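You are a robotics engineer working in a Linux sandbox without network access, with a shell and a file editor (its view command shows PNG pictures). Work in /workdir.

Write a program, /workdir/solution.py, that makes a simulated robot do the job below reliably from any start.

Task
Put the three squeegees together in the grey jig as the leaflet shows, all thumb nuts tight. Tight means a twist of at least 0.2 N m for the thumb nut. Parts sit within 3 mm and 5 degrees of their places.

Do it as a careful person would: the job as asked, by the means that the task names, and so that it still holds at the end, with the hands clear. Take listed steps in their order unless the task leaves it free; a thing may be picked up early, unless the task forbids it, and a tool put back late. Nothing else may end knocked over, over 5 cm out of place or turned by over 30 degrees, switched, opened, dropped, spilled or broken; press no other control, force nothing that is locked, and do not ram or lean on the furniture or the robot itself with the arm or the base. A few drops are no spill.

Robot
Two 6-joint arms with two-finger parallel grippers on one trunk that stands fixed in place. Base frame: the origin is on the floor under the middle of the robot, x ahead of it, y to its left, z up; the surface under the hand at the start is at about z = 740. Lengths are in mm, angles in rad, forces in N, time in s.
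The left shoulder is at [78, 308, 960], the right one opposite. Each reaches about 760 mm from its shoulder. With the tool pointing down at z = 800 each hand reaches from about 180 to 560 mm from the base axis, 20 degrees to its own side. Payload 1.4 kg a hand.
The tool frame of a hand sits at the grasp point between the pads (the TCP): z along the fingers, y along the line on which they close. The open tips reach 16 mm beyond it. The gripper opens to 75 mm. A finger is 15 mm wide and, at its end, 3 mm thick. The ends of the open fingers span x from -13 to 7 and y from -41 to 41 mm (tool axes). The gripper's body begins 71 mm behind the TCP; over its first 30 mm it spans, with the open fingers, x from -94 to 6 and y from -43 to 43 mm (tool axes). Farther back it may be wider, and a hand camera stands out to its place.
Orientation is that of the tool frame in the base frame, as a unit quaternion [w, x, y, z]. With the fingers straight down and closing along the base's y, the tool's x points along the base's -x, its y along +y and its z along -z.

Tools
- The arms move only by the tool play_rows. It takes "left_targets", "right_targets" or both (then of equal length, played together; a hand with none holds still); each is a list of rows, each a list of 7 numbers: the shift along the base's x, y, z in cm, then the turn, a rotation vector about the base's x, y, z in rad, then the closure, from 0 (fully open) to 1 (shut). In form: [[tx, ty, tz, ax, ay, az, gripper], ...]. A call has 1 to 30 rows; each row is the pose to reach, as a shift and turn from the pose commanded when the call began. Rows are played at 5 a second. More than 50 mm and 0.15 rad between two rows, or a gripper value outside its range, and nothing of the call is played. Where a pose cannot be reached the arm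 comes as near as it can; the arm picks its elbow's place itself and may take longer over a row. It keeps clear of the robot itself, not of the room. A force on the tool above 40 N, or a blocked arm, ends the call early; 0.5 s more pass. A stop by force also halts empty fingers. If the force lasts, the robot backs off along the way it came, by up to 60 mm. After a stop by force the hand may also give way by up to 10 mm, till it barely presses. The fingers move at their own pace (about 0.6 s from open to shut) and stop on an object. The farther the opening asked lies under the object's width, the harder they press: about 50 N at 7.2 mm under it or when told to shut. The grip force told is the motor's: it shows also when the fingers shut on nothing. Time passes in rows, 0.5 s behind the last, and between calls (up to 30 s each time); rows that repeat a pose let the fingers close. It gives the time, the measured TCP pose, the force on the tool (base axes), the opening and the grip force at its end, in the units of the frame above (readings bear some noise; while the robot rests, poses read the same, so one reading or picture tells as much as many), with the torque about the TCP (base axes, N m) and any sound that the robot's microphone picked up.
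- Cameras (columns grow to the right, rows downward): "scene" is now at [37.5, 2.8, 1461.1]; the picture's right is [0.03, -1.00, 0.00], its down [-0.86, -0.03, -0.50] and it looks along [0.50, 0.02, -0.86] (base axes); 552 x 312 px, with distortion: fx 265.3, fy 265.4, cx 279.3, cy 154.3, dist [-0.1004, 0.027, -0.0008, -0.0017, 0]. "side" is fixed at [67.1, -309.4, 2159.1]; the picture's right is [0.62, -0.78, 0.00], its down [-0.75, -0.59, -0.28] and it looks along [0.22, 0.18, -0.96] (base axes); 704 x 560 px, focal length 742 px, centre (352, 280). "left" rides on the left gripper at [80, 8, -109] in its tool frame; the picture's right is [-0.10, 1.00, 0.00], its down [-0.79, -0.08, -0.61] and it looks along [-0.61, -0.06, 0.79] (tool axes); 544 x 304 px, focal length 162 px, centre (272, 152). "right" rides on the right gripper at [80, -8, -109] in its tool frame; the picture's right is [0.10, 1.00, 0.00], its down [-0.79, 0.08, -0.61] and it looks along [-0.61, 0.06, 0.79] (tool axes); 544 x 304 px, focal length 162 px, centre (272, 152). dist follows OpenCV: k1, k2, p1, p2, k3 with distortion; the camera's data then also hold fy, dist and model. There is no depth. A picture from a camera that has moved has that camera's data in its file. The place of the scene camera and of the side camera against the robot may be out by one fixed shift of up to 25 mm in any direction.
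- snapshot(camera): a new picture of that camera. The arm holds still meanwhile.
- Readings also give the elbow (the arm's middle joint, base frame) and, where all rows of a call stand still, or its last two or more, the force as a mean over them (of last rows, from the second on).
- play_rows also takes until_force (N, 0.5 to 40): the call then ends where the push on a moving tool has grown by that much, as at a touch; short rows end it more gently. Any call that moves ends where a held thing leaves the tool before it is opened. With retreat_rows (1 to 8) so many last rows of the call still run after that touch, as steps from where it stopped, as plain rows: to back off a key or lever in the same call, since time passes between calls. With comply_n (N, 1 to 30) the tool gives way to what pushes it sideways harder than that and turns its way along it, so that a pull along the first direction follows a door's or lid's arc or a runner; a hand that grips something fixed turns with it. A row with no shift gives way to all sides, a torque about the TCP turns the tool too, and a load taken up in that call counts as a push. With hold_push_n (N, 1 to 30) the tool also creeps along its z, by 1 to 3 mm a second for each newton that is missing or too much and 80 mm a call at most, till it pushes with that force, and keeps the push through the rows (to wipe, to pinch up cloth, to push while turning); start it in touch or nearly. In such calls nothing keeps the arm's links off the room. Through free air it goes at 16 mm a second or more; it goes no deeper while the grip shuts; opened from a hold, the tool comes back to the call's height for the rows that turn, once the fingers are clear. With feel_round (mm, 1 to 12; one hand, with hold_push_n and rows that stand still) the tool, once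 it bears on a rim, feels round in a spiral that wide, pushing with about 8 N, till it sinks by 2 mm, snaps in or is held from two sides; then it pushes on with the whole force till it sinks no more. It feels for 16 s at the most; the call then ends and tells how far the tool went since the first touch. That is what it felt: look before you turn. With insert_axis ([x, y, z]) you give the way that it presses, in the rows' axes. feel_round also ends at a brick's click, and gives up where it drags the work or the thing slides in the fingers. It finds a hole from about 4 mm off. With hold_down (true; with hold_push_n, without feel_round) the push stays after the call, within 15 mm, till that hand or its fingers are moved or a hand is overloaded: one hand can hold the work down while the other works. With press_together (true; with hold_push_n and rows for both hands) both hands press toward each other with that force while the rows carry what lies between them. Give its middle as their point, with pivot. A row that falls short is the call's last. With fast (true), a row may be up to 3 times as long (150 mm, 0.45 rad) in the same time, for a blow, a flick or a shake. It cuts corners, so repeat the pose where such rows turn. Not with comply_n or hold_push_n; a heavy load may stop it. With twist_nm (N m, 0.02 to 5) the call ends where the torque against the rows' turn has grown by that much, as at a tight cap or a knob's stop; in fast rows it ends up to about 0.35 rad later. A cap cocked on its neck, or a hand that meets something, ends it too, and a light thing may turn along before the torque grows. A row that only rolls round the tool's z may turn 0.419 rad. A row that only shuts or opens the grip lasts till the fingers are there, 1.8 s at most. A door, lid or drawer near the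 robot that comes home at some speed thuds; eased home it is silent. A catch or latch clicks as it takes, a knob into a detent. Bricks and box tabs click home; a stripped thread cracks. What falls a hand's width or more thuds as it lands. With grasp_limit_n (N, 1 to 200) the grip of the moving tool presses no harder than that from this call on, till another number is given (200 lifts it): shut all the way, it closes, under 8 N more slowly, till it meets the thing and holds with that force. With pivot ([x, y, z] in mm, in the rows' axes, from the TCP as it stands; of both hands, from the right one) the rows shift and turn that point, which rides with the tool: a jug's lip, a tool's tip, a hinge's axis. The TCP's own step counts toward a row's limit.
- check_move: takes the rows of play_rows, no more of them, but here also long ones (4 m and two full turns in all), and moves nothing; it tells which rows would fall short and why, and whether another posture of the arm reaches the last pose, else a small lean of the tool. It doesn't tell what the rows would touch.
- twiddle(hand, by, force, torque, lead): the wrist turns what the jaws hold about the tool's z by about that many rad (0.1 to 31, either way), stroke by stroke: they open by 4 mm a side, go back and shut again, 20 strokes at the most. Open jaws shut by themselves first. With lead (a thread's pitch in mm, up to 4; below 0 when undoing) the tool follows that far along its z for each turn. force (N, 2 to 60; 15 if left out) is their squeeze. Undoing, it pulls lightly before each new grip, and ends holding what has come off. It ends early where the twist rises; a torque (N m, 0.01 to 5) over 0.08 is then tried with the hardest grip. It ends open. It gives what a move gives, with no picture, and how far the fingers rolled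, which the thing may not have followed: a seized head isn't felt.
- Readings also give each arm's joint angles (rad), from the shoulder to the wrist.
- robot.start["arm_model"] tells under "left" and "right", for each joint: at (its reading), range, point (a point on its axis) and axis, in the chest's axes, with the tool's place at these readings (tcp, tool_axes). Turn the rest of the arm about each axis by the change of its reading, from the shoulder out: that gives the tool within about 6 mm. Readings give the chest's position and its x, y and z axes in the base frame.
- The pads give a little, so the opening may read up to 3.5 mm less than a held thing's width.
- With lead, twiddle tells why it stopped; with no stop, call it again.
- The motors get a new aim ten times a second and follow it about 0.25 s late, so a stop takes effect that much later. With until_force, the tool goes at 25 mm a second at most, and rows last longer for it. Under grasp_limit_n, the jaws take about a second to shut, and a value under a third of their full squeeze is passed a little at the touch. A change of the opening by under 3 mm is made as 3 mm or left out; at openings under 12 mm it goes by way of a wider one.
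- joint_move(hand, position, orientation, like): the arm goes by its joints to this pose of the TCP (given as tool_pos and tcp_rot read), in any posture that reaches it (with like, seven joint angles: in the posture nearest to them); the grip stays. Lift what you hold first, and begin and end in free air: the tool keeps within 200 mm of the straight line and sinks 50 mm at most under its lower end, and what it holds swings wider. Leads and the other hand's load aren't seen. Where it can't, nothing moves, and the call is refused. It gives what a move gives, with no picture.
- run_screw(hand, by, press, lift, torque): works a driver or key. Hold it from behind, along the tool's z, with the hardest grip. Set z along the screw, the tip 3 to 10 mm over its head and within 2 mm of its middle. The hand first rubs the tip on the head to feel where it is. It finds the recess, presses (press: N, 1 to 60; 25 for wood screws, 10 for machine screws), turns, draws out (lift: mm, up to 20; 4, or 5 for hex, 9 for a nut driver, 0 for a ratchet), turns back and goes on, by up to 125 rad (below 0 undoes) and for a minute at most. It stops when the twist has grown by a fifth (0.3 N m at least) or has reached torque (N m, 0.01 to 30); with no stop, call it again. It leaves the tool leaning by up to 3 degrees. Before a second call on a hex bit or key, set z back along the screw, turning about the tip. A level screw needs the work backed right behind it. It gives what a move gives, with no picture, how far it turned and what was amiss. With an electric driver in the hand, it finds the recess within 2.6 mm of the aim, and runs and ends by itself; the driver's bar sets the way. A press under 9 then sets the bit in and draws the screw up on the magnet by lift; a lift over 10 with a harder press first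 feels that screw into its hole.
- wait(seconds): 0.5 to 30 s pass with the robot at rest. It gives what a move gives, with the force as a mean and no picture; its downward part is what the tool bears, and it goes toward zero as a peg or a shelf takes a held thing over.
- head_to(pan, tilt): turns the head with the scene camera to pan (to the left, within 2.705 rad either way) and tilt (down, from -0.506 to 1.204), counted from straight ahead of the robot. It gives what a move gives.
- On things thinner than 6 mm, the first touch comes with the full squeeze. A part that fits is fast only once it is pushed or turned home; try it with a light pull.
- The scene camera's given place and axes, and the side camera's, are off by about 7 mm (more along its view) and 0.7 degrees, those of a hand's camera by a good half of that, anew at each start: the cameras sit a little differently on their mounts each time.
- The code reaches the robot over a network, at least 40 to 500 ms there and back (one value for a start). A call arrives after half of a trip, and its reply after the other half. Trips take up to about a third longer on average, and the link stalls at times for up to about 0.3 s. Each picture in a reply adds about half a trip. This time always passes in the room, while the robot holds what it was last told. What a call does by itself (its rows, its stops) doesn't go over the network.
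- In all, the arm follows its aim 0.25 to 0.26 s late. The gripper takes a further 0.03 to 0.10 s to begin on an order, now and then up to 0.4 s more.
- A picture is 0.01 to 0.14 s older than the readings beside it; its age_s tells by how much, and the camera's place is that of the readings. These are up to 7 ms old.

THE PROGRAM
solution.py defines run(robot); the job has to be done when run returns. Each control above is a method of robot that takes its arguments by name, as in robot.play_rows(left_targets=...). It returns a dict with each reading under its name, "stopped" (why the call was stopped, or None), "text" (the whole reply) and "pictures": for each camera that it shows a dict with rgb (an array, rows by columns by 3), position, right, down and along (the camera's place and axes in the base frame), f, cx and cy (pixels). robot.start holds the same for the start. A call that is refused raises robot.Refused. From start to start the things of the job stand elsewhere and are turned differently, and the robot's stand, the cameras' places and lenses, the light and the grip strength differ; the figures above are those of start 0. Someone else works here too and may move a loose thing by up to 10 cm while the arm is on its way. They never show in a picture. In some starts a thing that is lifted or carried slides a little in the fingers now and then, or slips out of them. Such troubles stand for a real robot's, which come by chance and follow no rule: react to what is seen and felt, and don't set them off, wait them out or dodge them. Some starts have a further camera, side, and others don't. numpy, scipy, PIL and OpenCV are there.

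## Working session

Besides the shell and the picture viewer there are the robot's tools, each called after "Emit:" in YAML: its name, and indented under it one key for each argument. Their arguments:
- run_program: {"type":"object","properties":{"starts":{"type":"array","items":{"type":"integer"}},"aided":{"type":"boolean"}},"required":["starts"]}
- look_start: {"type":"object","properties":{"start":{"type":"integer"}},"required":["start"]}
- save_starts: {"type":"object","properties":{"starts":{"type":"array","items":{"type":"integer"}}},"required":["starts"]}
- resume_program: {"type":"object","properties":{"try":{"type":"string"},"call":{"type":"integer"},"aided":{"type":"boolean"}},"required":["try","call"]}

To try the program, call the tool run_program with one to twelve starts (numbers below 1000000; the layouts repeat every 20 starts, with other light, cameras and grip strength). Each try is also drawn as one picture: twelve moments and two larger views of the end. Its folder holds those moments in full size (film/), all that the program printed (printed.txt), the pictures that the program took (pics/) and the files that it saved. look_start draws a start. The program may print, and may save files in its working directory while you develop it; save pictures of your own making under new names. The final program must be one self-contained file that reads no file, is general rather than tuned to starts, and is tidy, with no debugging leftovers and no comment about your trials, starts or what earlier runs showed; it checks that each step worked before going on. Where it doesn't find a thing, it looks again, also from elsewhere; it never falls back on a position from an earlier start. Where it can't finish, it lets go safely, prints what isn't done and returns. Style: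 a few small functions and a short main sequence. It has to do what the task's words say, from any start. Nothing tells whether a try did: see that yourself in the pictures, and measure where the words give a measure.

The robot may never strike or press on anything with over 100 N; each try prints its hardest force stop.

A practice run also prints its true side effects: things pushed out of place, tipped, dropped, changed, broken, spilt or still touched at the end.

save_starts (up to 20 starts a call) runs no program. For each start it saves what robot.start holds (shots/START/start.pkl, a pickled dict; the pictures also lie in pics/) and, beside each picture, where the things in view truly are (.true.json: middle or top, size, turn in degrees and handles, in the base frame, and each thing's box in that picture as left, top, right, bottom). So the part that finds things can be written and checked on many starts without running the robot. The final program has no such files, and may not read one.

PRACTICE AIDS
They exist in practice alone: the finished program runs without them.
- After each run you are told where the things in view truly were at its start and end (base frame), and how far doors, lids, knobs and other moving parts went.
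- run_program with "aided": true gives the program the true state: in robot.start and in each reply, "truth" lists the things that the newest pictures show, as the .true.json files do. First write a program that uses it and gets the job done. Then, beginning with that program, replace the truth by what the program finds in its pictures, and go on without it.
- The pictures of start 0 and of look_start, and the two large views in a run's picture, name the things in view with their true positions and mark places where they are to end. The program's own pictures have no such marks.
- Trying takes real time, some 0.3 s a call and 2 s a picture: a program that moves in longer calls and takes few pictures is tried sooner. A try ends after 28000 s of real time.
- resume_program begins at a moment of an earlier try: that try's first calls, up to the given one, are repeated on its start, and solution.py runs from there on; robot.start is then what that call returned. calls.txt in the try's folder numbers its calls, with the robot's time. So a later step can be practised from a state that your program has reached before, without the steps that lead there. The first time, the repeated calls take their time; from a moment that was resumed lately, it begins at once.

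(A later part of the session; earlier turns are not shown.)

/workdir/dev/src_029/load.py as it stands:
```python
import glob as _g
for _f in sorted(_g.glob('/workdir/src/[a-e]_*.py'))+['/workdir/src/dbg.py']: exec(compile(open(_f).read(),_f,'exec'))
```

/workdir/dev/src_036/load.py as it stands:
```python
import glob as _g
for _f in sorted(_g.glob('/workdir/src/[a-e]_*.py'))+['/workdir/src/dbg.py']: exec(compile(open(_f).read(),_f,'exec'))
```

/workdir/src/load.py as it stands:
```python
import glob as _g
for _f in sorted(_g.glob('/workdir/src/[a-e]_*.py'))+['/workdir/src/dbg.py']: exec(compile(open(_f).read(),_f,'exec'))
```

Emit:
run_program:
  starts: [200,201,202,203,204,205,206,207,208,209,210,211]

```text
start 200: the program ran to its end; ended at 2212 s after 1287 calls; force stops 0; side effects: none; picture: runs/036_start200/film.png
truly, at the start (base frame, mm): squeegee jig middle [500.0, -50.0, 752.0], turned -90.0 degrees; long squeegee handle middle [624.0, 318.0, 766.0], turned -91.0 degrees; orange squeegee rubber middle [636.0, -367.0, 760.0], turned -89.0 degrees; long clamp bar middle [433.0, -370.0, 759.0], turned -89.0 degrees; medium squeegee handle middle [527.0, 240.0, 766.0], turned -88.0 degrees; green squeegee rubber middle [568.0, -368.0, 760.0], turned -89.0 degrees; medium clamp bar middle [383.0, -370.0, 759.0], turned -89.0 degrees; short squeegee handle middle [440.0, 237.0, 766.0], turned -88.0 degrees; blue squeegee rubber middle [500.0, -369.0, 760.0], turned -89.0 degrees; short clamp bar middle [333.0, -371.0, 759.0], turned -89.0 degrees; thumb nut middle [506.0, 383.0, 748.0], turned 176.0 degrees; thumb nut middle [445.0, 371.0, 752.0], turned 81.0 degrees; thumb nut middle [312.0, 343.0, 757.0], turned 95.0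 degrees; thumb nut middle [540.0, 131.0, 757.0], turned -157.0 degrees; thumb nut middle [380.0, 276.0, 757.0], turned 171.0 degrees; thumb nut middle [320.0, 298.0, 757.0], turned -5.0 degrees
truly, at the end (base frame, mm): squeegee jig middle [474.0, -56.0, 752.0], turned -91.0 degrees; long squeegee handle middle [574.0, -58.0, 773.0], turned -92.0 degrees; orange squeegee rubber middle [550.0, -58.0, 768.0], turned -91.0 degrees; long clamp bar middle [559.0, -58.0, 774.0], turned 88.0 degrees; medium squeegee handle middle [479.0, -56.0, 773.0], turned -92.0 degrees; green squeegee rubber middle [455.0, -55.0, 768.0], turned -92.0 degrees; medium clamp bar middle [464.0, -55.0, 774.0], turned 88.0 degrees; short squeegee handle middle [384.0, -53.0, 773.0], turned -92.0 degrees; blue squeegee rubber middle [360.0, -53.0, 768.0], turned -92.0 degrees; short clamp bar middle [369.0, -53.0, 774.0], turned 88.0 degrees; thumb nut middle [368.0, -83.0, 785.0], turned 67.0 degrees; thumb nut middle [557.0, -127.0, 785.0], turned -111.0 degrees; thumb nut middle [370.0, -23.0, 785.0], turned 11.0 degrees; thumb nut middle [561.0, 13.0, 785.0], turned 162.0 degrees; thumb nut middle [462.0, -105.0, 785.0], turned 83.0 degrees; thumb nut middle [465.0, -5.0, 785.0], turned -72.0 degrees
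real 3340 cpu 107

start 201: the program ran to its end; ended at 609 s after 429 calls; force stops 0; side effects: none; picture: runs/036_start201/film.png
truly, at the start (base frame, mm): squeegee jig middle [450.0, 50.0, 752.0], turned -90.0 degrees; long squeegee handle middle [576.0, 360.0, 766.0], turned -95.0 degrees; orange squeegee rubber middle [587.0, -223.0, 760.0], turned -87.0 degrees; long clamp bar middle [384.0, -235.0, 759.0], turned -87.0 degrees; medium squeegee handle middle [489.0, 367.0, 766.0], turned -95.0 degrees; green squeegee rubber middle [519.0, -227.0, 760.0], turned -87.0 degrees; medium clamp bar middle [334.0, -238.0, 759.0], turned -87.0 degrees; short squeegee handle middle [402.0, 375.0, 766.0], turned -95.0 degrees; blue squeegee rubber middle [451.0, -231.0, 760.0], turned -87.0 degrees; short clamp bar middle [284.0, -241.0, 759.0], turned -87.0 degrees; thumb nut middle [367.0, 484.0, 757.0], turned 55.0 degrees; thumb nut middle [332.0, 377.0, 757.0], turned -73.0 degrees; thumb nut middle [495.0, 478.0, 757.0], turned -47.0 degrees; thumb nut middle [293.0, 330.0, 757.0], turned 109.0 degrees; thumb nut middle [396.0, 257.0, 757.0], turned 120.0 degrees; thumb nut middle [347.0, 246.0, 752.0], turned 173.0 degrees
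truly, at the end (base frame, mm): squeegee jig middle [381.0, 45.0, 752.0], turned -92.0 degrees; long squeegee handle middle [481.0, 41.0, 773.0], turned -92.0 degrees; orange squeegee rubber middle [458.0, 42.0, 768.0], turned -92.0 degrees; long clamp bar middle [384.0, -235.0, 759.0], turned -87.0 degrees; medium squeegee handle middle [387.0, 44.0, 773.0], turned -92.0 degrees; green squeegee rubber middle [364.0, 45.0, 768.0], turned -92.0 degrees; medium clamp bar middle [334.0, -238.0, 759.0], turned -87.0 degrees; short squeegee handle middle [292.0, 49.0, 773.0], turned -92.0 degrees; blue squeegee rubber middle [269.0, 50.0, 768.0], turned -92.0 degrees; short clamp bar middle [284.0, -241.0, 759.0], turned -87.0 degrees; thumb nut middle [367.0, 484.0, 757.0], turned 55.0 degrees; thumb nut middle [332.0, 377.0, 757.0], turned -73.0 degrees; thumb nut middle [495.0, 478.0, 757.0], turned -47.0 degrees; thumb nut middle [293.0, 330.0, 757.0], turned 109.0 degrees; thumb nut middle [396.0, 257.0, 757.0], turned 120.0 degrees; thumb nut middle [347.0, 246.0, 752.0], turned 173.0 degrees
NOT DONE the fingers do not get down to the long rubber
real 534 cpu 48

start 202: the program ran to its end; ended at 1780 s after 990 calls; force stops 0; side effects: none; picture: runs/036_start202/film.png
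truly, at the start (base frame, mm): squeegee jig middle [400.0, 100.0, 752.0], turned -90.0 degrees; long squeegee handle middle [579.0, 451.0, 766.0], turned 95.0 degrees; orange squeegee rubber middle [533.0, -181.0, 760.0], turned -90.0 degrees; long clamp bar middle [330.0, -183.0, 759.0], turned -90.0 degrees; medium squeegee handle middle [463.0, 424.0, 766.0], turned -98.0 degrees; green squeegee rubber middle [465.0, -182.0, 760.0], turned -90.0 degrees; medium clamp bar middle [280.0, -183.0, 759.0], turned -90.0 degrees; short squeegee handle middle [372.0, 432.0, 766.0], turned 97.0 degrees; blue squeegee rubber middle [397.0, -182.0, 760.0], turned -90.0 degrees; short clamp bar middle [230.0, -184.0, 759.0], turned -90.0 degrees; thumb nut middle [473.0, 288.0, 757.0], turned -94.0 degrees; thumb nut middle [232.0, 328.0, 757.0], turned 39.0 degrees; thumb nut middle [375.0, 348.0, 757.0], turned 149.0 degrees; thumb nut middle [363.0, 516.0, 757.0], turned -178.0 degrees; thumb nut middle [203.0, 273.0, 753.0], turned -84.0 degrees; thumb nut middle [301.0, 288.0, 757.0], turned -85.0 degrees
truly, at the end (base frame, mm): squeegee jig middle [378.0, 98.0, 752.0], turned -91.0 degrees; long squeegee handle middle [478.0, 95.0, 773.0], turned -91.0 degrees; orange squeegee rubber middle [454.0, 95.0, 768.0], turned -91.0 degrees; long clamp bar middle [463.0, 95.0, 774.0], turned -91.0 degrees; medium squeegee handle middle [384.0, 99.0, 773.0], turned -91.0 degrees; green squeegee rubber middle [360.0, 99.0, 768.0], turned -91.0 degrees; medium clamp bar middle [369.0, 99.0, 774.0], turned -91.0 degrees; short squeegee handle middle [288.0, 100.0, 773.0], turned -92.0 degrees; blue squeegee rubber middle [265.0, 100.0, 768.0], turned -92.0 degrees; short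 clamp bar middle [274.0, 100.0, 774.0], turned -92.0 degrees; thumb nut middle [370.0, 149.0, 785.0], turned -139.0 degrees; thumb nut middle [289.0, -17.0, 764.0], turned -48.0 degrees; thumb nut middle [272.0, 71.0, 785.0], turned 72.0 degrees; thumb nut middle [304.0, 4.0, 767.0], turned 73.0 degrees; thumb nut middle [323.0, 33.0, 769.0], turned 157.0 degrees; thumb nut middle [274.0, 131.0, 785.0], turned -133.0 degrees
NOT DONE the fingers do not get down to the medium squeegee's right nut
real 2506 cpu 96

start 203: the program ran to its end; ended at 2202 s after 1134 calls; force stops 0; side effects: none; picture: runs/036_start203/film.png
truly, at the start (base frame, mm): squeegee jig middle [500.0, 100.0, 752.0], turned -90.0 degrees; long squeegee handle middle [662.0, 469.0, 766.0], turned -90.0 degrees; orange squeegee rubber middle [633.0, -184.0, 760.0], turned -91.0 degrees; long clamp bar middle [431.0, -179.0, 759.0], turned -91.0 degrees; medium squeegee handle middle [542.0, 388.0, 766.0], turned -91.0 degrees; green squeegee rubber middle [565.0, -183.0, 760.0], turned -91.0 degrees; medium clamp bar middle [381.0, -178.0, 759.0], turned -91.0 degrees; short squeegee handle middle [455.0, 389.0, 766.0], turned -91.0 degrees; blue squeegee rubber middle [497.0, -181.0, 760.0], turned -91.0 degrees; short clamp bar middle [331.0, -177.0, 759.0], turned -91.0 degrees; thumb nut middle [307.0, 465.0, 753.0], turned -91.0 degrees; thumb nut middle [421.0, 287.0, 757.0], turned -28.0 degrees; thumb nut middle [584.0, 520.0, 752.0], turned -178.0 degrees; thumb nut middle [505.0, 511.0, 757.0], turned -25.0 degrees; thumb nut middle [421.0, 511.0, 757.0], turned 80.0 degrees; thumb nut middle [336.0, 332.0, 757.0], turned -81.0 degrees
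truly, at the end (base frame, mm): squeegee jig middle [390.0, 95.0, 751.0], turned -93.0 degrees; long squeegee handle middle [489.0, 90.0, 773.0], turned -93.0 degrees; orange squeegee rubber middle [466.0, 90.0, 768.0], turned -93.0 degrees; long clamp bar middle [475.0, 91.0, 774.0], turned -93.0 degrees; medium squeegee handle middle [394.0, 94.0, 772.0], turned -93.0 degrees; green squeegee rubber middle [371.0, 95.0, 767.0], turned -93.0 degrees; medium clamp bar middle [380.0, 95.0, 773.0], turned -93.0 degrees; short squeegee handle middle [299.0, 99.0, 771.0], turned -93.0 degrees; blue squeegee rubber middle [276.0, 100.0, 766.0], turned -93.0 degrees; short clamp bar middle [285.0, 99.0, 772.0], turned -93.0 degrees; thumb nut middle [299.0, 34.0, 763.0], turned 107.0 degrees; thumb nut middle [377.0, 45.0, 784.0], turned -70.0 degrees; thumb nut middle [309.0, -6.0, 762.0], turned 134.0 degrees; thumb nut middle [382.0, 145.0, 784.0], turned -86.0 degrees; thumb nut middle [286.0, 130.0, 783.0], turned 14.0 degrees; thumb nut middle [283.0, 70.0, 783.0], turned -151.0 degrees
NOT DONE the fingers do not get down to the long squeegee's left nut
real 3059 cpu 93

start 204: the program ran to its end; ended at 1830 s after 1094 calls; force stops 2, the hardest at 46 N; side effects: none; picture: runs/036_start204/film.png
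truly, at the start (base frame, mm): squeegee jig middle [500.0, 100.0, 752.0], turned -90.0 degrees; long squeegee handle middle [635.0, 395.0, 766.0], turned -90.0 degrees; orange squeegee rubber middle [634.0, -226.0, 760.0], turned -88.0 degrees; long clamp bar middle [431.0, -233.0, 759.0], turned -88.0 degrees; medium squeegee handle middle [548.0, 395.0, 766.0], turned -90.0 degrees; green squeegee rubber middle [566.0, -228.0, 760.0], turned -88.0 degrees; medium clamp bar middle [381.0, -235.0, 759.0], turned -88.0 degrees; short squeegee handle middle [425.0, 374.0, 766.0], turned 95.0 degrees; blue squeegee rubber middle [498.0, -231.0, 760.0], turned -88.0 degrees; short clamp bar middle [331.0, -237.0, 759.0], turned -88.0 degrees; thumb nut middle [429.0, 504.0, 757.0], turned -34.0 degrees; thumb nut middle [556.0, 283.0, 757.0], turned 118.0 degrees; thumb nut middle [479.0, 530.0, 750.0], turned 40.0 degrees; thumb nut middle [416.0, 255.0, 753.0], turned -173.0 degrees; thumb nut middle [329.0, 274.0, 757.0], turned 90.0 degrees; thumb nut middle [377.0, 534.0, 753.0], turned -3.0 degrees
truly, at the end (base frame, mm): squeegee jig middle [377.0, 93.0, 751.0], turned -94.0 degrees; long squeegee handle middle [477.0, 86.0, 773.0], turned -94.0 degrees; orange squeegee rubber middle [454.0, 87.0, 768.0], turned -94.0 degrees; long clamp bar middle [463.0, 87.0, 774.0], turned -94.0 degrees; medium squeegee handle middle [383.0, 93.0, 772.0], turned -94.0 degrees; green squeegee rubber middle [359.0, 94.0, 767.0], turned -94.0 degrees; medium clamp bar middle [368.0, 93.0, 773.0], turned -94.0 degrees; short squeegee handle middle [287.0, 99.0, 771.0], turned -94.0 degrees; blue squeegee rubber middle [264.0, 101.0, 766.0], turned -94.0 degrees; short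 clamp bar middle [273.0, 99.0, 772.0], turned -94.0 degrees; thumb nut middle [270.0, 70.0, 783.0], turned -129.0 degrees; thumb nut middle [371.0, 144.0, 784.0], turned 69.0 degrees; thumb nut middle [293.0, 0.0, 762.0], turned -119.0 degrees; thumb nut middle [320.0, 28.0, 767.0], turned -39.0 degrees; thumb nut middle [274.0, 130.0, 783.0], turned 35.0 degrees; thumb nut middle [260.0, 14.0, 767.0], turned -120.0 degrees
NOT DONE the fingers do not get down to the medium squeegee's right nut
real 2567 cpu 101

start 205: the program ran to its end; ended at 507 s after 383 calls; force stops 0; side effects: sq bar long on the floor; sq bar short on the floor; picture: runs/036_start205/film.png
truly, at the start (base frame, mm): squeegee jig middle [456.0, 110.0, 752.0], turned 92.0 degrees; long squeegee handle middle [638.0, 404.0, 766.0], turned -89.0 degrees; orange squeegee rubber middle [630.0, -183.0, 760.0], turned -90.0 degrees; long clamp bar middle [427.0, -184.0, 759.0], turned -90.0 degrees; medium squeegee handle middle [551.0, 402.0, 766.0], turned -89.0 degrees; green squeegee rubber middle [562.0, -183.0, 760.0], turned -90.0 degrees; medium clamp bar middle [377.0, -184.0, 759.0], turned -90.0 degrees; short squeegee handle middle [414.0, 418.0, 766.0], turned 89.0 degrees; blue squeegee rubber middle [494.0, -184.0, 760.0], turned -90.0 degrees; short clamp bar middle [327.0, -184.0, 759.0], turned -90.0 degrees; thumb nut middle [486.0, 308.0, 757.0], turned 151.0 degrees; thumb nut middle [567.0, 520.0, 757.0], turned -57.0 degrees; thumb nut middle [349.0, 358.0, 757.0], turned 26.0 degrees; thumb nut middle [342.0, 512.0, 757.0], turned -114.0 degrees; thumb nut middle [328.0, 458.0, 757.0], turned 17.0 degrees; thumb nut middle [444.0, 539.0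, 753.0], turned 179.0 degrees
truly, at the end (base frame, mm): squeegee jig middle [386.0, 99.0, 751.0], turned 88.0 degrees; long squeegee handle middle [286.0, 104.0, 771.0], turned 88.0 degrees; orange squeegee rubber middle [630.0, -183.0, 760.0], turned -90.0 degrees; long clamp bar middle [154.0, -191.0, 46.0], turned -89.0 degrees; medium squeegee handle middle [381.0, 100.0, 772.0], turned 88.0 degrees; green squeegee rubber middle [562.0, -183.0, 760.0], turned -90.0 degrees; medium clamp bar middle [294.0, -186.0, 742.0], turned -90.0 degrees; short squeegee handle middle [476.0, 96.0, 773.0], turned 88.0 degrees; blue squeegee rubber middle [294.0, -186.0, 753.0], turned -91.0 degrees; short clamp bar middle [211.0, -193.0, 2.0], turned -49.0 degrees; thumb nut middle [486.0, 308.0, 757.0], turned 151.0 degrees; thumb nut middle [567.0, 520.0, 757.0], turned -57.0 degrees; thumb nut middle [349.0, 358.0, 757.0], turned 26.0 degrees; thumb nut middle [342.0, 512.0, 757.0], turned -114.0 degrees; thumb nut middle [328.0, 458.0, 757.0], turned 17.0 degrees; thumb nut middle [444.0, 539.0, 753.0], turned 179.0 degrees
NOT DONE the fingers do not get down to the short rubber
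real 493 cpu 43

start 206: the program ran to its end; ended at 988 s after 668 calls; force stops 0; side effects: sq nut medium2 is still touched; picture: runs/036_start206/film.png
truly, at the start (base frame, mm): squeegee jig middle [450.0, 0.0, 752.0], turned -90.0 degrees; long squeegee handle middle [580.0, 327.0, 766.0], turned -85.0 degrees; orange squeegee rubber middle [586.0, -311.0, 760.0], turned -96.0 degrees; long clamp bar middle [384.0, -291.0, 759.0], turned -96.0 degrees; medium squeegee handle middle [493.0, 320.0, 766.0], turned -85.0 degrees; green squeegee rubber middle [518.0, -305.0, 760.0], turned -96.0 degrees; medium clamp bar middle [334.0, -287.0, 759.0], turned -96.0 degrees; short squeegee handle middle [407.0, 312.0, 766.0], turned -85.0 degrees; blue squeegee rubber middle [451.0, -298.0, 760.0], turned -96.0 degrees; short clamp bar middle [284.0, -282.0, 759.0], turned -96.0 degrees; thumb nut middle [348.0, 256.0, 757.0], turned 67.0 degrees; thumb nut middle [434.0, 432.0, 757.0], turned -122.0 degrees; thumb nut middle [272.0, 301.0, 757.0], turned -32.0 degrees; thumb nut middle [353.0, 429.0, 757.0], turned -59.0 degrees; thumb nut middle [387.0, 388.0, 757.0], turned 3.0 degrees; thumb nut middle [516.0, 182.0, 753.0], turned 4.0 degrees
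truly, at the end (base frame, mm): squeegee jig middle [378.0, 3.0, 752.0], turned -88.0 degrees; long squeegee handle middle [479.0, 7.0, 773.0], turned -88.0 degrees; orange squeegee rubber middle [455.0, 6.0, 768.0], turned -88.0 degrees; long clamp bar middle [463.0, 6.0, 774.0], turned -87.0 degrees; medium squeegee handle middle [384.0, 4.0, 773.0], turned -88.0 degrees; green squeegee rubber middle [361.0, 2.0, 768.0], turned -88.0 degrees; medium clamp bar middle [369.0, 2.0, 774.0], turned -88.0 degrees; short squeegee handle middle [268.0, -515.0, 925.0], turned 123.0 degrees; blue squeegee rubber middle [286.0, -500.0, 920.0], turned 124.0 degrees; short clamp bar middle [280.0, -506.0, 926.0], turned 124.0 degrees; thumb nut middle [348.0, 256.0, 757.0], turned 67.0 degrees; thumb nut middle [434.0, 432.0, 757.0], turned -122.0 degrees; thumb nut middle [298.0, -533.0, 931.0], turned 150.0 degrees; thumb nut middle [266.0, -484.0, 947.0], turned 37.0 degrees; thumb nut middle [387.0, 388.0, 757.0], turned 3.0 degrees; thumb nut middle [516.0, 182.0, 753.0], turned 4.0 degrees
NOT DONE a place is out of the right arm's reach
real 1177 cpu 66

start 207: the program ran to its end; ended at 2283 s after 1360 calls; force stops 0; side effects: none; picture: runs/036_start207/film.png
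truly, at the start (base frame, mm): squeegee jig middle [500.0, 0.0, 752.0], turned -90.0 degrees; long squeegee handle middle [631.0, 351.0, 766.0], turned 88.0 degrees; orange squeegee rubber middle [638.0, -290.0, 760.0], turned -86.0 degrees; long clamp bar middle [435.0, -304.0, 759.0], turned -86.0 degrees; medium squeegee handle middle [603.0, 191.0, 766.0], turned -170.0 degrees; green squeegee rubber middle [570.0, -294.0, 760.0], turned -86.0 degrees; medium clamp bar middle [386.0, -308.0, 759.0], turned -86.0 degrees; short squeegee handle middle [461.0, 295.0, 766.0], turned -90.0 degrees; blue squeegee rubber middle [502.0, -299.0, 760.0], turned -86.0 degrees; short clamp bar middle [336.0, -311.0, 759.0], turned -86.0 degrees; thumb nut middle [561.0, 354.0, 757.0], turned 31.0 degrees; thumb nut middle [465.0, 406.0, 757.0], turned -1.0 degrees; thumb nut middle [332.0, 432.0, 749.0], turned 65.0 degrees; thumb nut middle [487.0, 183.0, 757.0], turned 25.0 degrees; thumb nut middle [437.0, 200.0, 757.0], turned 15.0 degrees; thumb nut middle [373.0, 261.0, 757.0], turned 58.0 degrees
truly, at the end (base frame, mm): squeegee jig middle [472.0, -5.0, 752.0], turned -92.0 degrees; long squeegee handle middle [572.0, -8.0, 773.0], turned -92.0 degrees; orange squeegee rubber middle [549.0, -7.0, 768.0], turned -92.0 degrees; long clamp bar middle [558.0, -8.0, 774.0], turned 88.0 degrees; medium squeegee handle middle [477.0, -5.0, 773.0], turned -92.0 degrees; green squeegee rubber middle [454.0, -4.0, 768.0], turned -92.0 degrees; medium clamp bar middle [463.0, -5.0, 774.0], turned 87.0 degrees; short squeegee handle middle [382.0, -2.0, 773.0], turned -93.0 degrees; blue squeegee rubber middle [359.0, -1.0, 768.0], turned -92.0 degrees; short clamp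 bar middle [368.0, -2.0, 774.0], turned 87.0 degrees; thumb nut middle [554.0, -78.0, 785.0], turned -36.0 degrees; thumb nut middle [366.0, -31.0, 785.0], turned -95.0 degrees; thumb nut middle [369.0, 29.0, 785.0], turned -72.0 degrees; thumb nut middle [560.0, 62.0, 785.0], turned 57.0 degrees; thumb nut middle [460.0, -54.0, 785.0], turned 5.0 degrees; thumb nut middle [465.0, 46.0, 785.0], turned 12.0 degrees
real 3387 cpu 114

start 208: the program ran to its end; ended at 1748 s after 966 calls; force stops 0; side effects: none; picture: runs/036_start208/film.png
truly, at the start (base frame, mm): squeegee jig middle [450.0, -50.0, 752.0], turned -90.0 degrees; long squeegee handle middle [584.0, 249.0, 766.0], turned -90.0 degrees; orange squeegee rubber middle [598.0, -363.0, 760.0], turned -91.0 degrees; long clamp bar middle [395.0, -361.0, 759.0], turned -91.0 degrees; medium squeegee handle middle [494.0, 355.0, 766.0], turned 99.0 degrees; green squeegee rubber middle [530.0, -363.0, 760.0], turned -91.0 degrees; medium clamp bar middle [345.0, -361.0, 759.0], turned -91.0 degrees; short squeegee handle middle [410.0, 248.0, 766.0], turned -90.0 degrees; blue squeegee rubber middle [462.0, -362.0, 760.0], turned -91.0 degrees; short clamp bar middle [295.0, -361.0, 759.0], turned -91.0 degrees; thumb nut middle [290.0, 113.0, 750.0], turned -122.0 degrees; thumb nut middle [314.0, 380.0, 752.0], turned -32.0 degrees; thumb nut middle [292.0, 323.0, 757.0], turned -83.0 degrees; thumb nut middle [499.0, 140.0, 757.0], turned -19.0 degrees; thumb nut middle [301.0, 261.0, 757.0], turned 105.0 degrees; thumb nut middle [339.0, 184.0, 757.0], turned -57.0 degrees
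truly, at the end (base frame, mm): squeegee jig middle [384.0, -45.0, 752.0], turned -88.0 degrees; long squeegee handle middle [490.0, -42.0, 777.0], turned -88.0 degrees; orange squeegee rubber middle [466.0, -43.0, 770.0], turned -88.0 degrees; long clamp bar middle [474.0, -43.0, 777.0], turned 92.0 degrees; medium squeegee handle middle [389.0, -45.0, 773.0], turned -88.0 degrees; green squeegee rubber middle [365.0, -47.0, 768.0], turned -88.0 degrees; medium clamp bar middle [374.0, -45.0, 774.0], turned 92.0 degrees; short squeegee handle middle [294.0, -48.0, 773.0], turned -89.0 degrees; blue squeegee rubber middle [271.0, -48.0, 768.0], turned -89.0 degrees; short clamp bar middle [280.0, -47.0, 774.0], turned 91.0 degrees; thumb nut middle [314.0, 47.0, 780.0], turned -87.0 degrees; thumb nut middle [308.0, 50.0, 764.0], turned 176.0 degrees; thumb nut middle [280.0, -78.0, 785.0], turned -150.0 degrees; thumb nut middle [499.0, 139.0, 757.0], turned -19.0 degrees; thumb nut middle [279.0, -18.0, 785.0], turned 37.0 degrees; thumb nut middle [373.0, 4.0, 785.0], turned -105.0 degrees
NOT DONE the medium squeegee's right nut is not where it was
real 2299 cpu 94

start 209: the program ran to its end; ended at 854 s after 576 calls; force stops 0; side effects: none; picture: runs/036_start209/film.png
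truly, at the start (base frame, mm): squeegee jig middle [400.0, 0.0, 752.0], turned -90.0 degrees; long squeegee handle middle [548.0, 328.0, 766.0], turned -87.0 degrees; orange squeegee rubber middle [544.0, -301.0, 760.0], turned -90.0 degrees; long clamp bar middle [341.0, -301.0, 759.0], turned -90.0 degrees; medium squeegee handle middle [448.0, 299.0, 766.0], turned -87.0 degrees; green squeegee rubber middle [476.0, -301.0, 760.0], turned -90.0 degrees; medium clamp bar middle [291.0, -301.0, 759.0], turned -90.0 degrees; short squeegee handle middle [361.0, 294.0, 766.0], turned -87.0 degrees; blue squeegee rubber middle [408.0, -301.0, 760.0], turned -90.0 degrees; short clamp bar middle [241.0, -301.0, 759.0], turned -90.0 degrees; thumb nut middle [308.0, 209.0, 757.0], turned -73.0 degrees; thumb nut middle [209.0, 402.0, 751.0], turned -26.0 degrees; thumb nut middle [407.0, 432.0, 750.0], turned 36.0 degrees; thumb nut middle [389.0, 209.0, 757.0], turned -154.0 degrees; thumb nut middle [209.0, 330.0, 753.0], turned -86.0 degrees; thumb nut middle [221.0, 216.0, 752.0], turned -24.0 degrees
truly, at the end (base frame, mm): squeegee jig middle [379.0, -3.0, 752.0], turned -91.0 degrees; long squeegee handle middle [482.0, -6.0, 777.0], turned -91.0 degrees; orange squeegee rubber middle [458.0, -6.0, 769.0], turned -91.0 degrees; long clamp bar middle [467.0, -6.0, 777.0], turned 89.0 degrees; medium squeegee handle middle [385.0, -4.0, 773.0], turned -91.0 degrees; green squeegee rubber middle [361.0, -4.0, 768.0], turned -91.0 degrees; medium clamp bar middle [369.0, -4.0, 774.0], turned 89.0 degrees; short squeegee handle middle [290.0, -2.0, 773.0], turned -91.0 degrees; blue squeegee rubber middle [266.0, -1.0, 768.0], turned -91.0 degrees; short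 clamp bar middle [275.0, -2.0, 774.0], turned 89.0 degrees; thumb nut middle [308.0, 209.0, 757.0], turned -73.0 degrees; thumb nut middle [209.0, 402.0, 751.0], turned -26.0 degrees; thumb nut middle [407.0, 432.0, 750.0], turned 36.0 degrees; thumb nut middle [389.0, 209.0, 757.0], turned -154.0 degrees; thumb nut middle [209.0, 330.0, 753.0], turned -86.0 degrees; thumb nut middle [221.0, 216.0, 752.0], turned -24.0 degrees
NOT DONE the fingers do not get down to the long bar
real 758 cpu 75

start 210: the program ran to its end; ended at 618 s after 401 calls; force stops 0; side effects: none; picture: runs/036_start210/film.png
truly, at the start (base frame, mm): squeegee jig middle [500.0, 50.0, 752.0], turned -90.0 degrees; long squeegee handle middle [634.0, 415.0, 766.0], turned -87.0 degrees; orange squeegee rubber middle [655.0, -234.0, 760.0], turned -90.0 degrees; long clamp bar middle [452.0, -232.0, 759.0], turned -90.0 degrees; medium squeegee handle middle [547.0, 410.0, 766.0], turned -87.0 degrees; green squeegee rubber middle [587.0, -233.0, 760.0], turned -90.0 degrees; medium clamp bar middle [402.0, -232.0, 759.0], turned -90.0 degrees; short squeegee handle middle [460.0, 405.0, 766.0], turned -87.0 degrees; blue squeegee rubber middle [519.0, -233.0, 760.0], turned -90.0 degrees; short clamp bar middle [352.0, -232.0, 759.0], turned -90.0 degrees; thumb nut middle [484.0, 225.0, 748.0], turned -67.0 degrees; thumb nut middle [458.0, 294.0, 757.0], turned -64.0 degrees; thumb nut middle [386.0, 340.0, 757.0], turned 44.0 degrees; thumb nut middle [322.0, 289.0, 752.0], turned 133.0 degrees; thumb nut middle [585.0, 305.0, 757.0], turned -86.0 degrees; thumb nut middle [331.0, 452.0, 757.0], turned -123.0 degrees
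truly, at the end (base frame, mm): squeegee jig middle [374.0, 41.0, 751.0], turned -94.0 degrees; long squeegee handle middle [473.0, 33.0, 773.0], turned -95.0 degrees; orange squeegee rubber middle [655.0, -234.0, 760.0], turned -90.0 degrees; long clamp bar middle [452.0, -232.0, 759.0], turned -90.0 degrees; medium squeegee handle middle [380.0, 40.0, 772.0], turned -94.0 degrees; green squeegee rubber middle [356.0, 42.0, 767.0], turned -95.0 degrees; medium clamp bar middle [402.0, -232.0, 759.0], turned -90.0 degrees; short squeegee handle middle [285.0, 47.0, 771.0], turned -94.0 degrees; blue squeegee rubber middle [262.0, 49.0, 766.0], turned -94.0 degrees; short clamp bar middle [352.0, -232.0, 759.0], turned -90.0 degrees; thumb nut middle [484.0, 225.0, 748.0], turned -67.0 degrees; thumb nut middle [458.0, 294.0, 757.0], turned -64.0 degrees; thumb nut middle [386.0, 340.0, 757.0], turned 44.0 degrees; thumb nut middle [322.0, 289.0, 752.0], turned 133.0 degrees; thumb nut middle [585.0, 305.0, 757.0], turned -86.0 degrees; thumb nut middle [331.0, 452.0, 757.0], turned -123.0 degrees
NOT DONE a thing lies out of reach
real 547 cpu 55

start 211: the program ran to its end; ended at 377 s after 251 calls; force stops 0; side effects: none; picture: runs/036_start211/film.png
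truly, at the start (base frame, mm): squeegee jig middle [500.0, 100.0, 752.0], turned -90.0 degrees; long squeegee handle middle [671.0, 477.0, 766.0], turned 100.0 degrees; orange squeegee rubber middle [639.0, -196.0, 760.0], turned -90.0 degrees; long clamp bar middle [436.0, -195.0, 759.0], turned -90.0 degrees; medium squeegee handle middle [539.0, 405.0, 766.0], turned -92.0 degrees; green squeegee rubber middle [571.0, -196.0, 760.0], turned -90.0 degrees; medium clamp bar middle [386.0, -194.0, 759.0], turned -90.0 degrees; short squeegee handle middle [367.0, 392.0, 766.0], turned -106.0 degrees; blue squeegee rubber middle [503.0, -195.0, 760.0], turned -90.0 degrees; short clamp bar middle [336.0, -194.0, 759.0], turned -90.0 degrees; thumb nut middle [448.0, 260.0, 748.0], turned 17.0 degrees; thumb nut middle [371.0, 520.0, 757.0], turned 94.0 degrees; thumb nut middle [512.0, 267.0, 753.0], turned 177.0 degrees; thumb nut middle [438.0, 518.0, 757.0], turned -96.0 degrees; thumb nut middle [331.0, 289.0, 757.0], turned 62.0 degrees; thumb nut middle [607.0, 319.0, 757.0], turned -91.0 degrees
truly, at the end (base frame, mm): squeegee jig middle [384.0, 83.0, 751.0], turned -93.0 degrees; long squeegee handle middle [671.0, 477.0, 766.0], turned 100.0 degrees; orange squeegee rubber middle [639.0, -196.0, 760.0], turned -90.0 degrees; long clamp bar middle [436.0, -195.0, 759.0], turned -90.0 degrees; medium squeegee handle middle [389.0, 82.0, 772.0], turned -93.0 degrees; green squeegee rubber middle [571.0, -196.0, 760.0], turned -90.0 degrees; medium clamp bar middle [386.0, -194.0, 759.0], turned -90.0 degrees; short squeegee handle middle [294.0, 88.0, 771.0], turned -93.0 degrees; blue squeegee rubber middle [503.0, -195.0, 760.0], turned -90.0 degrees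; short clamp bar middle [336.0, -194.0, 759.0], turned -90.0 degrees; thumb nut middle [448.0, 260.0, 748.0], turned 17.0 degrees; thumb nut middle [371.0, 520.0, 757.0], turned 94.0 degrees; thumb nut middle [512.0, 267.0, 753.0], turned 177.0 degrees; thumb nut middle [438.0, 518.0, 757.0], turned -96.0 degrees; thumb nut middle [331.0, 289.0, 757.0], turned 62.0 degrees; thumb nut middle [607.0, 319.0, 757.0], turned -91.0 degrees
NOT DONE the long handle lies out of reach
real 330 cpu 42
```

```bash
cd /workdir; python3 tmp/rep.py 036 | cut -c1-150
```

```text
036_start200 steps 35 stopovers 4 pulls 3 hops 0 last: return_jig
    [165 place long handle] STOP 172 stopped in row 4 (left hand): the arm was blocked; the commanded p
    [165 place long handle] stopped in row 4 (left hand): the arm was blocked; the commanded pose is now the measured one
    [165 place long handle] STOP 192 stopped in row 1 (left hand): the held thing left the tool; the co
    [165 place long handle] stopped in row 1 (left hand): the held thing left the tool; the commanded pose is now the measured one
    [165 place long handle] STOP 214 stopped in row 3 (left hand): the held thing left the tool; the co
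    [165 place long handle] stopped in row 3 (left hand): the held thing left the tool; the commanded pose is now the measured one
    [165 place long handle] STOP 222 stopped in row 3 (left hand): the arm was blocked; the commanded p
    [165 place long handle] stopped in row 3 (left hand): the arm was blocked; the commanded pose is now the measured one
    [858 place medium right nut] STOP 874 stopped in row 5 (left hand): the held thing left the tool; the co
    [858 place medium right nut] stopped in row 5 (left hand): the held thing left the tool; the commanded pose is now the measured one
036_start201 steps 16 stopovers 1 pulls 2 hops 0 last: place long rubber
    [293 place long rubber] the long rubber does not sit in its place
    [293 place long rubber] the fingers do not get down to the long rubber
036_start202 steps 30 stopovers 10 pulls 1 hops 0 last: place medium right nut
    [321 place short bar] STOP 339 stopped in row 7 (left hand): the held thing left the tool; the co
    [321 place short bar] stopped in row 7 (left hand): the held thing left the tool; the commanded pose is now the measured one
    [436 place short left nut] a place is out of the left arm's reach
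    [835 place medium right nut] a place is out of the left arm's reach
    [835 place medium right nut] the medium squeegee's right nut is not where it was
    [835 place medium right nut] the fingers do not get down to the medium squeegee's right nut
036_start203 steps 33 stopovers 9 pulls 2 hops 0 last: place long left nut
    [73 fetch_jig] STOP 103 stopped in row 2 (right hand): the held thing left the tool; the c
    [73 fetch_jig] stopped in row 2 (right hand): the held thing left the tool; the commanded pose is now the measured one
    [649 tighten short right nut] a place is out of the left arm's reach
    [988 place long left nut] the long squeegee's left nut is not where it was
    [988 place long left nut] the fingers do not get down to the long squeegee's left nut
    [988 place long left nut] TEXT  right hand : row  (row : the arm would meet the other arm; short by  
036_start204 steps 35 stopovers 10 pulls 4 hops 0 last: place medium right nut
    [73 fetch_jig] STOP 99 stopped in row 2 (left hand): the held thing left the tool; the com
    [73 fetch_jig] stopped in row 2 (left hand): the held thing left the tool; the commanded pose is now the measured one
    [185 place long handle] the long handle does not sit in its place
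    [457 place medium bar] STOP 472 stopped in row 3 (right hand): the held thing left the tool; the c
    [457 place medium bar] stopped in row 3 (right hand): the held thing left the tool; the commanded pose is now the measured one
    [639 place short right nut] STOP 654 stopped in row 9 (left hand): the held thing left the tool; the co
    [639 place short right nut] stopped in row 9 (left hand): the held thing left the tool; the commanded pose is now the measured one
    [981 place medium right nut] STOP 993 stopped in row 1 (left hand): the force on the tool passed its lim
    [981 place medium right nut] stopped in row 1 (left hand): the force on the tool passed its limit at 42 N (the readings are from after the stop); 
    [981 place medium right nut] the fingers do not get down to the medium squeegee's right nut
    [981 place medium right nut] STOP 1028 stopped in row 1 (left hand): the force on the tool passed its li
    [981 place medium right nut] stopped in row 1 (left hand): the force on the tool passed its limit at 46 N (the readings are from after the stop); 
    [981 place medium right nut] the fingers do not get down to the medium squeegee's right nut
    [981 place medium right nut] the medium squeegee's right nut is not in the fingers
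    [981 place medium right nut] the fingers do not get down to the medium squeegee's right nut
036_start205 steps 14 stopovers 1 pulls 5 hops 0 last: place short rubber
    [221 place short rubber] TEXT  heard: thud
    [221 place short rubber] a place is out of the right arm's reach
    [221 place short rubber] the fingers do not get down to the short rubber
036_start206 steps 25 stopovers 1 pulls 2 hops 0 last: tighten short right nut
    [106 place short handle] STOP 121 stopped in row 14 (left hand): the held thing left the tool; the c
    [106 place short handle] stopped in row 14 (left hand): the held thing left the tool; the commanded pose is now the measured one
    [600 tighten short right nut] a place is out of the right arm's reach
036_start207 steps 36 stopovers 3 pulls 5 hops 0 last: return_jig
    [72 fetch_jig] a place is out of the right arm's reach
    [559 tighten short left nut] a place is out of the left arm's reach
    [927 place medium right nut] the medium squeegee's right nut does not show in the fingers
036_start208 steps 30 stopovers 7 pulls 2 hops 0 last: place medium right nut
    [452 place short left nut] the short squeegee's left nut does not show in the fingers
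    [601 place short right nut] the short squeegee's right nut is not where it was
    [656 tighten short right nut] a place is out of the right arm's reach
    [860 place medium right nut] the medium squeegee's right nut is not where it was
    [860 place medium right nut] the fingers do not get down to the medium squeegee's right nut
    [860 place medium right nut] the medium squeegee's right nut does not show in the fingers
    [860 place medium right nut] the medium squeegee's right nut is not where it was
036_start209 steps 20 stopovers 0 pulls 1 hops 0 last: place long bar
    [101 place short handle] STOP 115 stopped in row 13 (left hand): the held thing left the tool; the c
    [101 place short handle] stopped in row 13 (left hand): the held thing left the tool; the commanded pose is now the measured one
    [376 place medium bar] STOP 392 stopped in row 5 (right hand): the held thing left the tool; the c
    [376 place medium bar] stopped in row 5 (right hand): the held thing left the tool; the commanded pose is now the measured one
    [422 place long bar] the long bar does not sit in its place
    [422 place long bar] the long bar is not where it was
    [422 place long bar] the fingers do not get down to the long bar
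036_start210 steps 19 stopovers 2 pulls 3 hops 0 last: place long rubber
    [73 fetch_jig] STOP 96 stopped in row 2 (left hand): the held thing left the tool; the com
    [73 fetch_jig] stopped in row 2 (left hand): the held thing left the tool; the commanded pose is now the measured one
    [357 place long rubber] a thing lies out of reach
036_start211 steps 13 stopovers 0 pulls 1 hops 0 last: place long handle
    [196 place long handle] the long handle lies out of reach
```

```bash
cd /workdir && cat tmp/sh.py; cat tmp/rv.py; ls runs/036_start201 runs/036_start201/film; sed -n '/place long rubber/,$p' runs/036_start201/log.txt | grep -v 'drag\|settled' | head -70 | cut -c1-170
```

```text
# sh.py run [filters: tag / call numbers / lo-hi] : montage of logged fits
import sys,pickle,glob,cv2,numpy as np
run=glob.glob('/workdir/runs/'+sys.argv[1]+'*')[0];S=pickle.load(open(run+'/shots.pkl','rb'));A=sys.argv[2:]
opt=dict(a.split('=') for a in A if '=' in a);A=[a for a in A if '=' not in a]
k=float(opt.get('k',2));cols=int(opt.get('c',3));crop=list(map(int,opt.get('crop','130,40,420,260').split(',')))
tags=[a for a in A if not a[0].isdigit()];calls=set()
for a in A:
    if a[0].isdigit(): lo,hi=(a.split('-')*2)[:2];calls|=set(range(int(lo),int(hi)+1))
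sel=[s for s in S if (not tags or s['tag'] in tags) and (not calls or s['call'] in calls) and opt.get('n','') in s['name']]
ims={}
sys.path.insert(0,'/workdir/tmp');from pm import picmap;PM=picmap(run)
for s in sel:
    f=[PM[s['call']]]
    if not f: continue
    if s['call'] not in ims: ims[s['call']]=[cv2.resize(cv2.imread(f[0]),None,fx=k,fy=k,interpolation=cv2.INTER_CUBIC),[],None]
    im,t,_=ims[s['call']];col=[(0,0,255),(255,0,255),(255,255,0),(255,0,0)][len(t)%4];t.append('%s %.2f'%(s['tag'],s['share']))
    if len(s['spots']): ims[s['call']][2]=s['spots'].mean(0)
    if 'raw' not in opt:
        for p in s['spots']: cv2.circle(im,tuple(np.round(((p+.5)*k-.5)*8).astype(int)),5,col,-1,cv2.LINE_AA,3)
out=[]
for c,(im,t,m) in ims.items():
    x0,y0,x1,y1=crop
    if 'r' in opt and m is not None:
        r=int(opt['r']);x0,y0=int(np.clip(m[0]-r,0,544-2*r)),int(np.clip(m[1]-r,0,304-2*r));x1,y1=x0+2*r,y0+2*r
    im=im[int(y0*k):int(y1*k),int(x0*k):int(x1*k)].copy();cv2.putText(im,'%d '%c+' '.join(t),(3,14),0,.45,(0,255,255),1);out.append(im)
H=max(i.shape[0] for i in out);W=max(i.shape[1] for i in out);out=[cv2.copyMakeBorder(i,0,H-i.shape[0],0,W-i.shape[1],0) for i in out[:int(opt.get('max',24))]]
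while len(out)%cols: out.append(out[0]*0)
cv2.imwrite('/workdir/tmp/m.png',np.vstack([np.hstack(out[r:r+cols]) for r in range(0,len(out),cols)]));print(len(out))
exec(open('/workdir/src/load.py').read())
sys.path.insert(0,'/workdir/tmp');from pm import picmap
def log(*a):pass
def shot(*a):pass
def rundir(r): return glob.glob('/workdir/runs/'+r+'*')[0]
def shots(r):
    run=rundir(r);S=pickle.load(open(run+'/shots.pkl','rb'));PM=picmap(run)
    for s in S: s['file']=PM.get(s['call']);s['run']=os.path.basename(run)
    return S
def picture(f):
    d=json.load(open(f[:-4]+'.json'));d['rgb']=cv2.imread(f)[...,::-1].copy();return d
def view_of(s):
    v=View(picture(s['file']),s['cam'],s['grey']);v.free=np.unpackbits(s['free'])[:v.free.size].reshape(v.free.shape).astype(np.float32);return v
PART={p.name:p for p in PARTS}
def grey3(a): return cv2.cvtColor((np.clip(a,0,1)*255).astype(np.uint8),cv2.COLOR_GRAY2BGR)
def bgr(v): return np.clip(v.rgb[...,::-1],0,255).astype(np.uint8)
runs/036_start201:
calls.txt
film
film.png
log.txt
pics
printed.txt
shots.pkl
solution.py
state_106.pkl
state_133.pkl
state_166.pkl
state_224.pkl
state_250.pkl
state_293.pkl
state_72.pkl

runs/036_start201/film:
00_0s.png
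01_43s.png
02_82s.png
03_131s.png
04_182s.png
05_255s.png
06_334s.png
07_395s.png
08_449s.png
09_500s.png
10_555s.png
11_609s.png
== place long rubber t 402.3
jig (379.7 56.2 740.0 y-91.2 t-0.0 0.0) 0.82
  spotted (600.0 -210.0 749.0 y96.0 t0.0 0.0) 0.79
   ~301 examine long rubber 0.99 [1.0 6.9 9.5 | 1.0 1.3 178.8] (593.0 -209.7 758.5 y-85.2 t0.9 -0.6)
 pull right (618.3 -207.6 774.2 y4.8 t-0.0 -25.0) [-65.   0.   0.]
   ~303 pull  1.0 [0.1 -0.0 0.2 | 0.7 -0.6 0.1] (593.0 -209.9 758.7 y-85.1 t0.7 -0.6)
   ~305 pull  0.98 [-1.7 -0.3 0.5 | 0.1 -0.1 0.1] (592.5 -208.2 759.2 y-85.0 t0.8 -0.7)
  lowered [2.1 0.0 2.6 | 0.2 0.2 -0.0] [-0.4 -0.1 -0.2] False
== place long rubber t 443.7
jig (379.7 56.2 740.0 y-91.2 t-0.0 0.0) 0.82
  spotted (534.0 -212.0 749.0 y96.0 t0.0 0.0) 0.77
   ~330 examine long rubber 0.99 [1.9 4.3 8.9 | 1.0 0.6 178.9] (529.6 -210.5 757.9 y-85.1 t0.4 -0.6)
 plan right (530.0 -215.5 771.9 y94.9 t-0.0 -15.0) (455.6 49.5 778.0 y88.8 t0.0 -15.0) 0.55
   ~332 pick long rubber 0.95 [-2.6 -1.7 0.1 | 0.1 -0.2 0.2] 
   ~334 pick long rubber 0.94 [0.1 -0.3 -0.3 | 0.1 0.0 -0.0] 
   ~336 pick long rubber 0.93 [0.1 0.2 0.6 | -0.0 -0.1 0.0] 
  lowered [-1.1 0.5 -0.1 | -0.1 -0.2 -0.2] [-0.7 -0.7  0.2] False
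  gripped -0.4 41.0 [-1.1 0.5 0.6 | -0.0 -0.2 -0.1]
   ~341 hold long rubber 0.88 [0.1 -0.1 -0.2 | -0.1 -0.2 -0.2] 
   ~341 jig  0.84 [-0.8 0.3 -0.1 | -0.2 0.2 0.0] 
   ~341 seat  0.81 [0.0 -0.1 -0.0 | 0.0 -0.0 0.1] 
   ~343 hold long rubber 0.9 [-0.3 -0.1 -0.4 | -0.0 -0.2 -0.2] 
   ~343 jig  0.82 [-0.3 -0.7 -0.1 | -0.0 0.0 0.0] 
   ~343 seat  0.88 [0.0 -0.1 -0.0 | 0.0 -0.0 0.1] 
  lowered [1.4 0.0 4.4 | -0.1 0.1 0.1] [-0.4 -0.2  0.1] True
   ~347 hold long rubber 0.9 [0.2 -0.1 -0.3 | -0.3 -0.1 -0.2] 
   ~347 jig  0.81 [-0.1 -0.2 0.4 | -0.0 0.0 0.1] 
   ~347 seat  0.9 [0.0 -0.1 -0.0 | -0.0 -0.0 0.1] 
  down 0.55 16.9 [0.4 0.1 16.9 | -0.1 0.0 0.0]
   ~350 jig  0.8 [0.9 0.8 -0.9 | 0.0 -0.0 -0.0] 
   ~350 seat  0.73 [0.4 -0.1 0.0 | 0.0 0.0 0.2] 
   ~350 seated long rubber 0.85 [0.3 0.7 3.4 | 0.1 0.2 0.1] 
  lowered [3.3 -0.3 8.0 | -0.3 -0.1 -0.0] [-1.7 -1.6  0. ] True
  pressed 5.6
TROUBLE the long rubber does not sit in its place
== place long rubber t 490.1
jig (379.9 56.3 740.0 y-91.2 t-0.0 0.0) 0.78
  spotted (470.0 56.0 749.0 y90.0 t0.0 0.0) 0.81
   ~364 examine long rubber 0.89 [-0.5 12.6 14.5 | 1.7 1.4 178.7] (457.4 55.5 763.5 y-91.3 t0.9 -1.1)
 plan left (457.5 57.5 778.5 y-91.3 t0.0 -0.0) (455.9 56.7 779.0 y-91.2 t-0.0 0.0) 0.06
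   ~366 pick long rubber 0.84 [2.2 -2.1 5.4 | -0.0 -0.7 0.2] 
   ~369 pick long rubber 0.86 [-0.3 -0.4 -0.2 | -0.1 -0.3 -0.1] 
  lowered [-1.0 1.7 9.3 | 0.4 0.3 0.1] [0.5 0.9 1.2] True
TROUBLE the fingers do not get down to the long rubber
== place long rubber t 517.0
jig (379.9 56.3 740.0 y-91.2 t-0.0 0.0) 0.79
  spotted (470.0 56.0 749.0 y90.0 t0.0 0.0) 0.8
   ~380 examine long rubber 0.76 [-1.1 12.9 14.6 | -0.6 0.8 -1.2] (457.1 54.9 763.6 y88.8 t-0.6 0.8)
 plan left (457.1 53.9 778.8 y88.8 t0.0 5.0) (455.9 55.7 779.1 y-91.2 t-0.0 5.0) 0.73
   ~382 pick long rubber 0.71 [0.8 1.9 2.9 | -0.0 1.3 0.4] 
   ~386 pick long rubber 0.65 [0.6 -0.6 2.3 | 0.3 -1.3 -0.1] 
   ~389 pick long rubber 0.61 [-1.8 0.8 -0.5 | 0.0 -0.3 -0.1] 
  lowered [-0.1 0.3 9.6 | -0.1 -0.1 -0.1] [-0.4  0.3  3.3] True
TROUBLE the fingers do not get down to the long rubber
== place long rubber t 548.4
jig (379.9 56.3 740.0 y-91.2 t-0.0 0.0) 0.78
  spotted (470.0 56.0 749.0 y90.0 t0.0 0.0) 0.8
   ~401 examine long rubber 0.87 [-0.9 12.8 14.6 | 1.2 1.1 178.7] (457.2 55.1 763.6 y-91.3 t0.7 -0.8)
 plan left (457.2 57.1 778.6 y-91.3 t0.0 -0.0) (456.0 56.7 779.0 y-91.2 t-0.0 0.0) 0.06
   ~403 pick long rubber 0.9 [1.2 -2.5 3.1 | -0.2 0.5 -0.0] 
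   ~406 pick long rubber 0.82 [0.1 0.5 1.9 | 0.1 -1.2 0.1] 
   ~409 pick long rubber 0.82 [-0.9 0.5 -0.0 | 0.0 -0.0 0.2] 
  lowered [0.2 0.7 9.3 | 0.1 0.0 -0.1] [-0.4  0.3  2. ] True
TROUBLE the fingers do not get down to the long rubber
== place long rubber t 576.4
jig (379.9 56.3 740.0 y-91.2 t-0.0 0.0) 0.78
  spotted (470.0 56.0 749.0 y90.0 t0.0 0.0) 0.8
   ~420 examine long rubber 0.88 [-2.5 13.8 14.8 | 1.4 1.2 178.7] (456.2 53.5 763.8 y-91.3 t0.8 -0.9)
 plan left (456.3 55.5 778.8 y-91.3 t0.0 -0.0) (455.9 56.8 779.0 y-91.2 t-0.0 0.0) 0.06
   ~422 pick long rubber 0.82 [0.7 -1.2 4.2 | 0.0 -1.3 0.2] 
```

```bash
cd /workdir && sed -n 344,358p runs/036_start201/calls.txt | cut -c1-250; python3 tmp/sh.py 036_start201 347 350 364 366 k=2 c=2 crop=100,40,450,260
```

```text
344 474.8 s play_rows
345 477.0 s play_rows
346 478.2 s play_rows
347 478.4 s snapshot
348 479.7 s play_rows
349 481.0 s play_rows
350 481.2 s snapshot
351 482.9 s play_rows
352 486.1 s play_rows
353 487.6 s play_rows
354 489.0 s play_rows
355 490.1 s play_rows
356 494.9 s play_rows
357 496.4 s play_rows
358 497.6 s head_to
4
```

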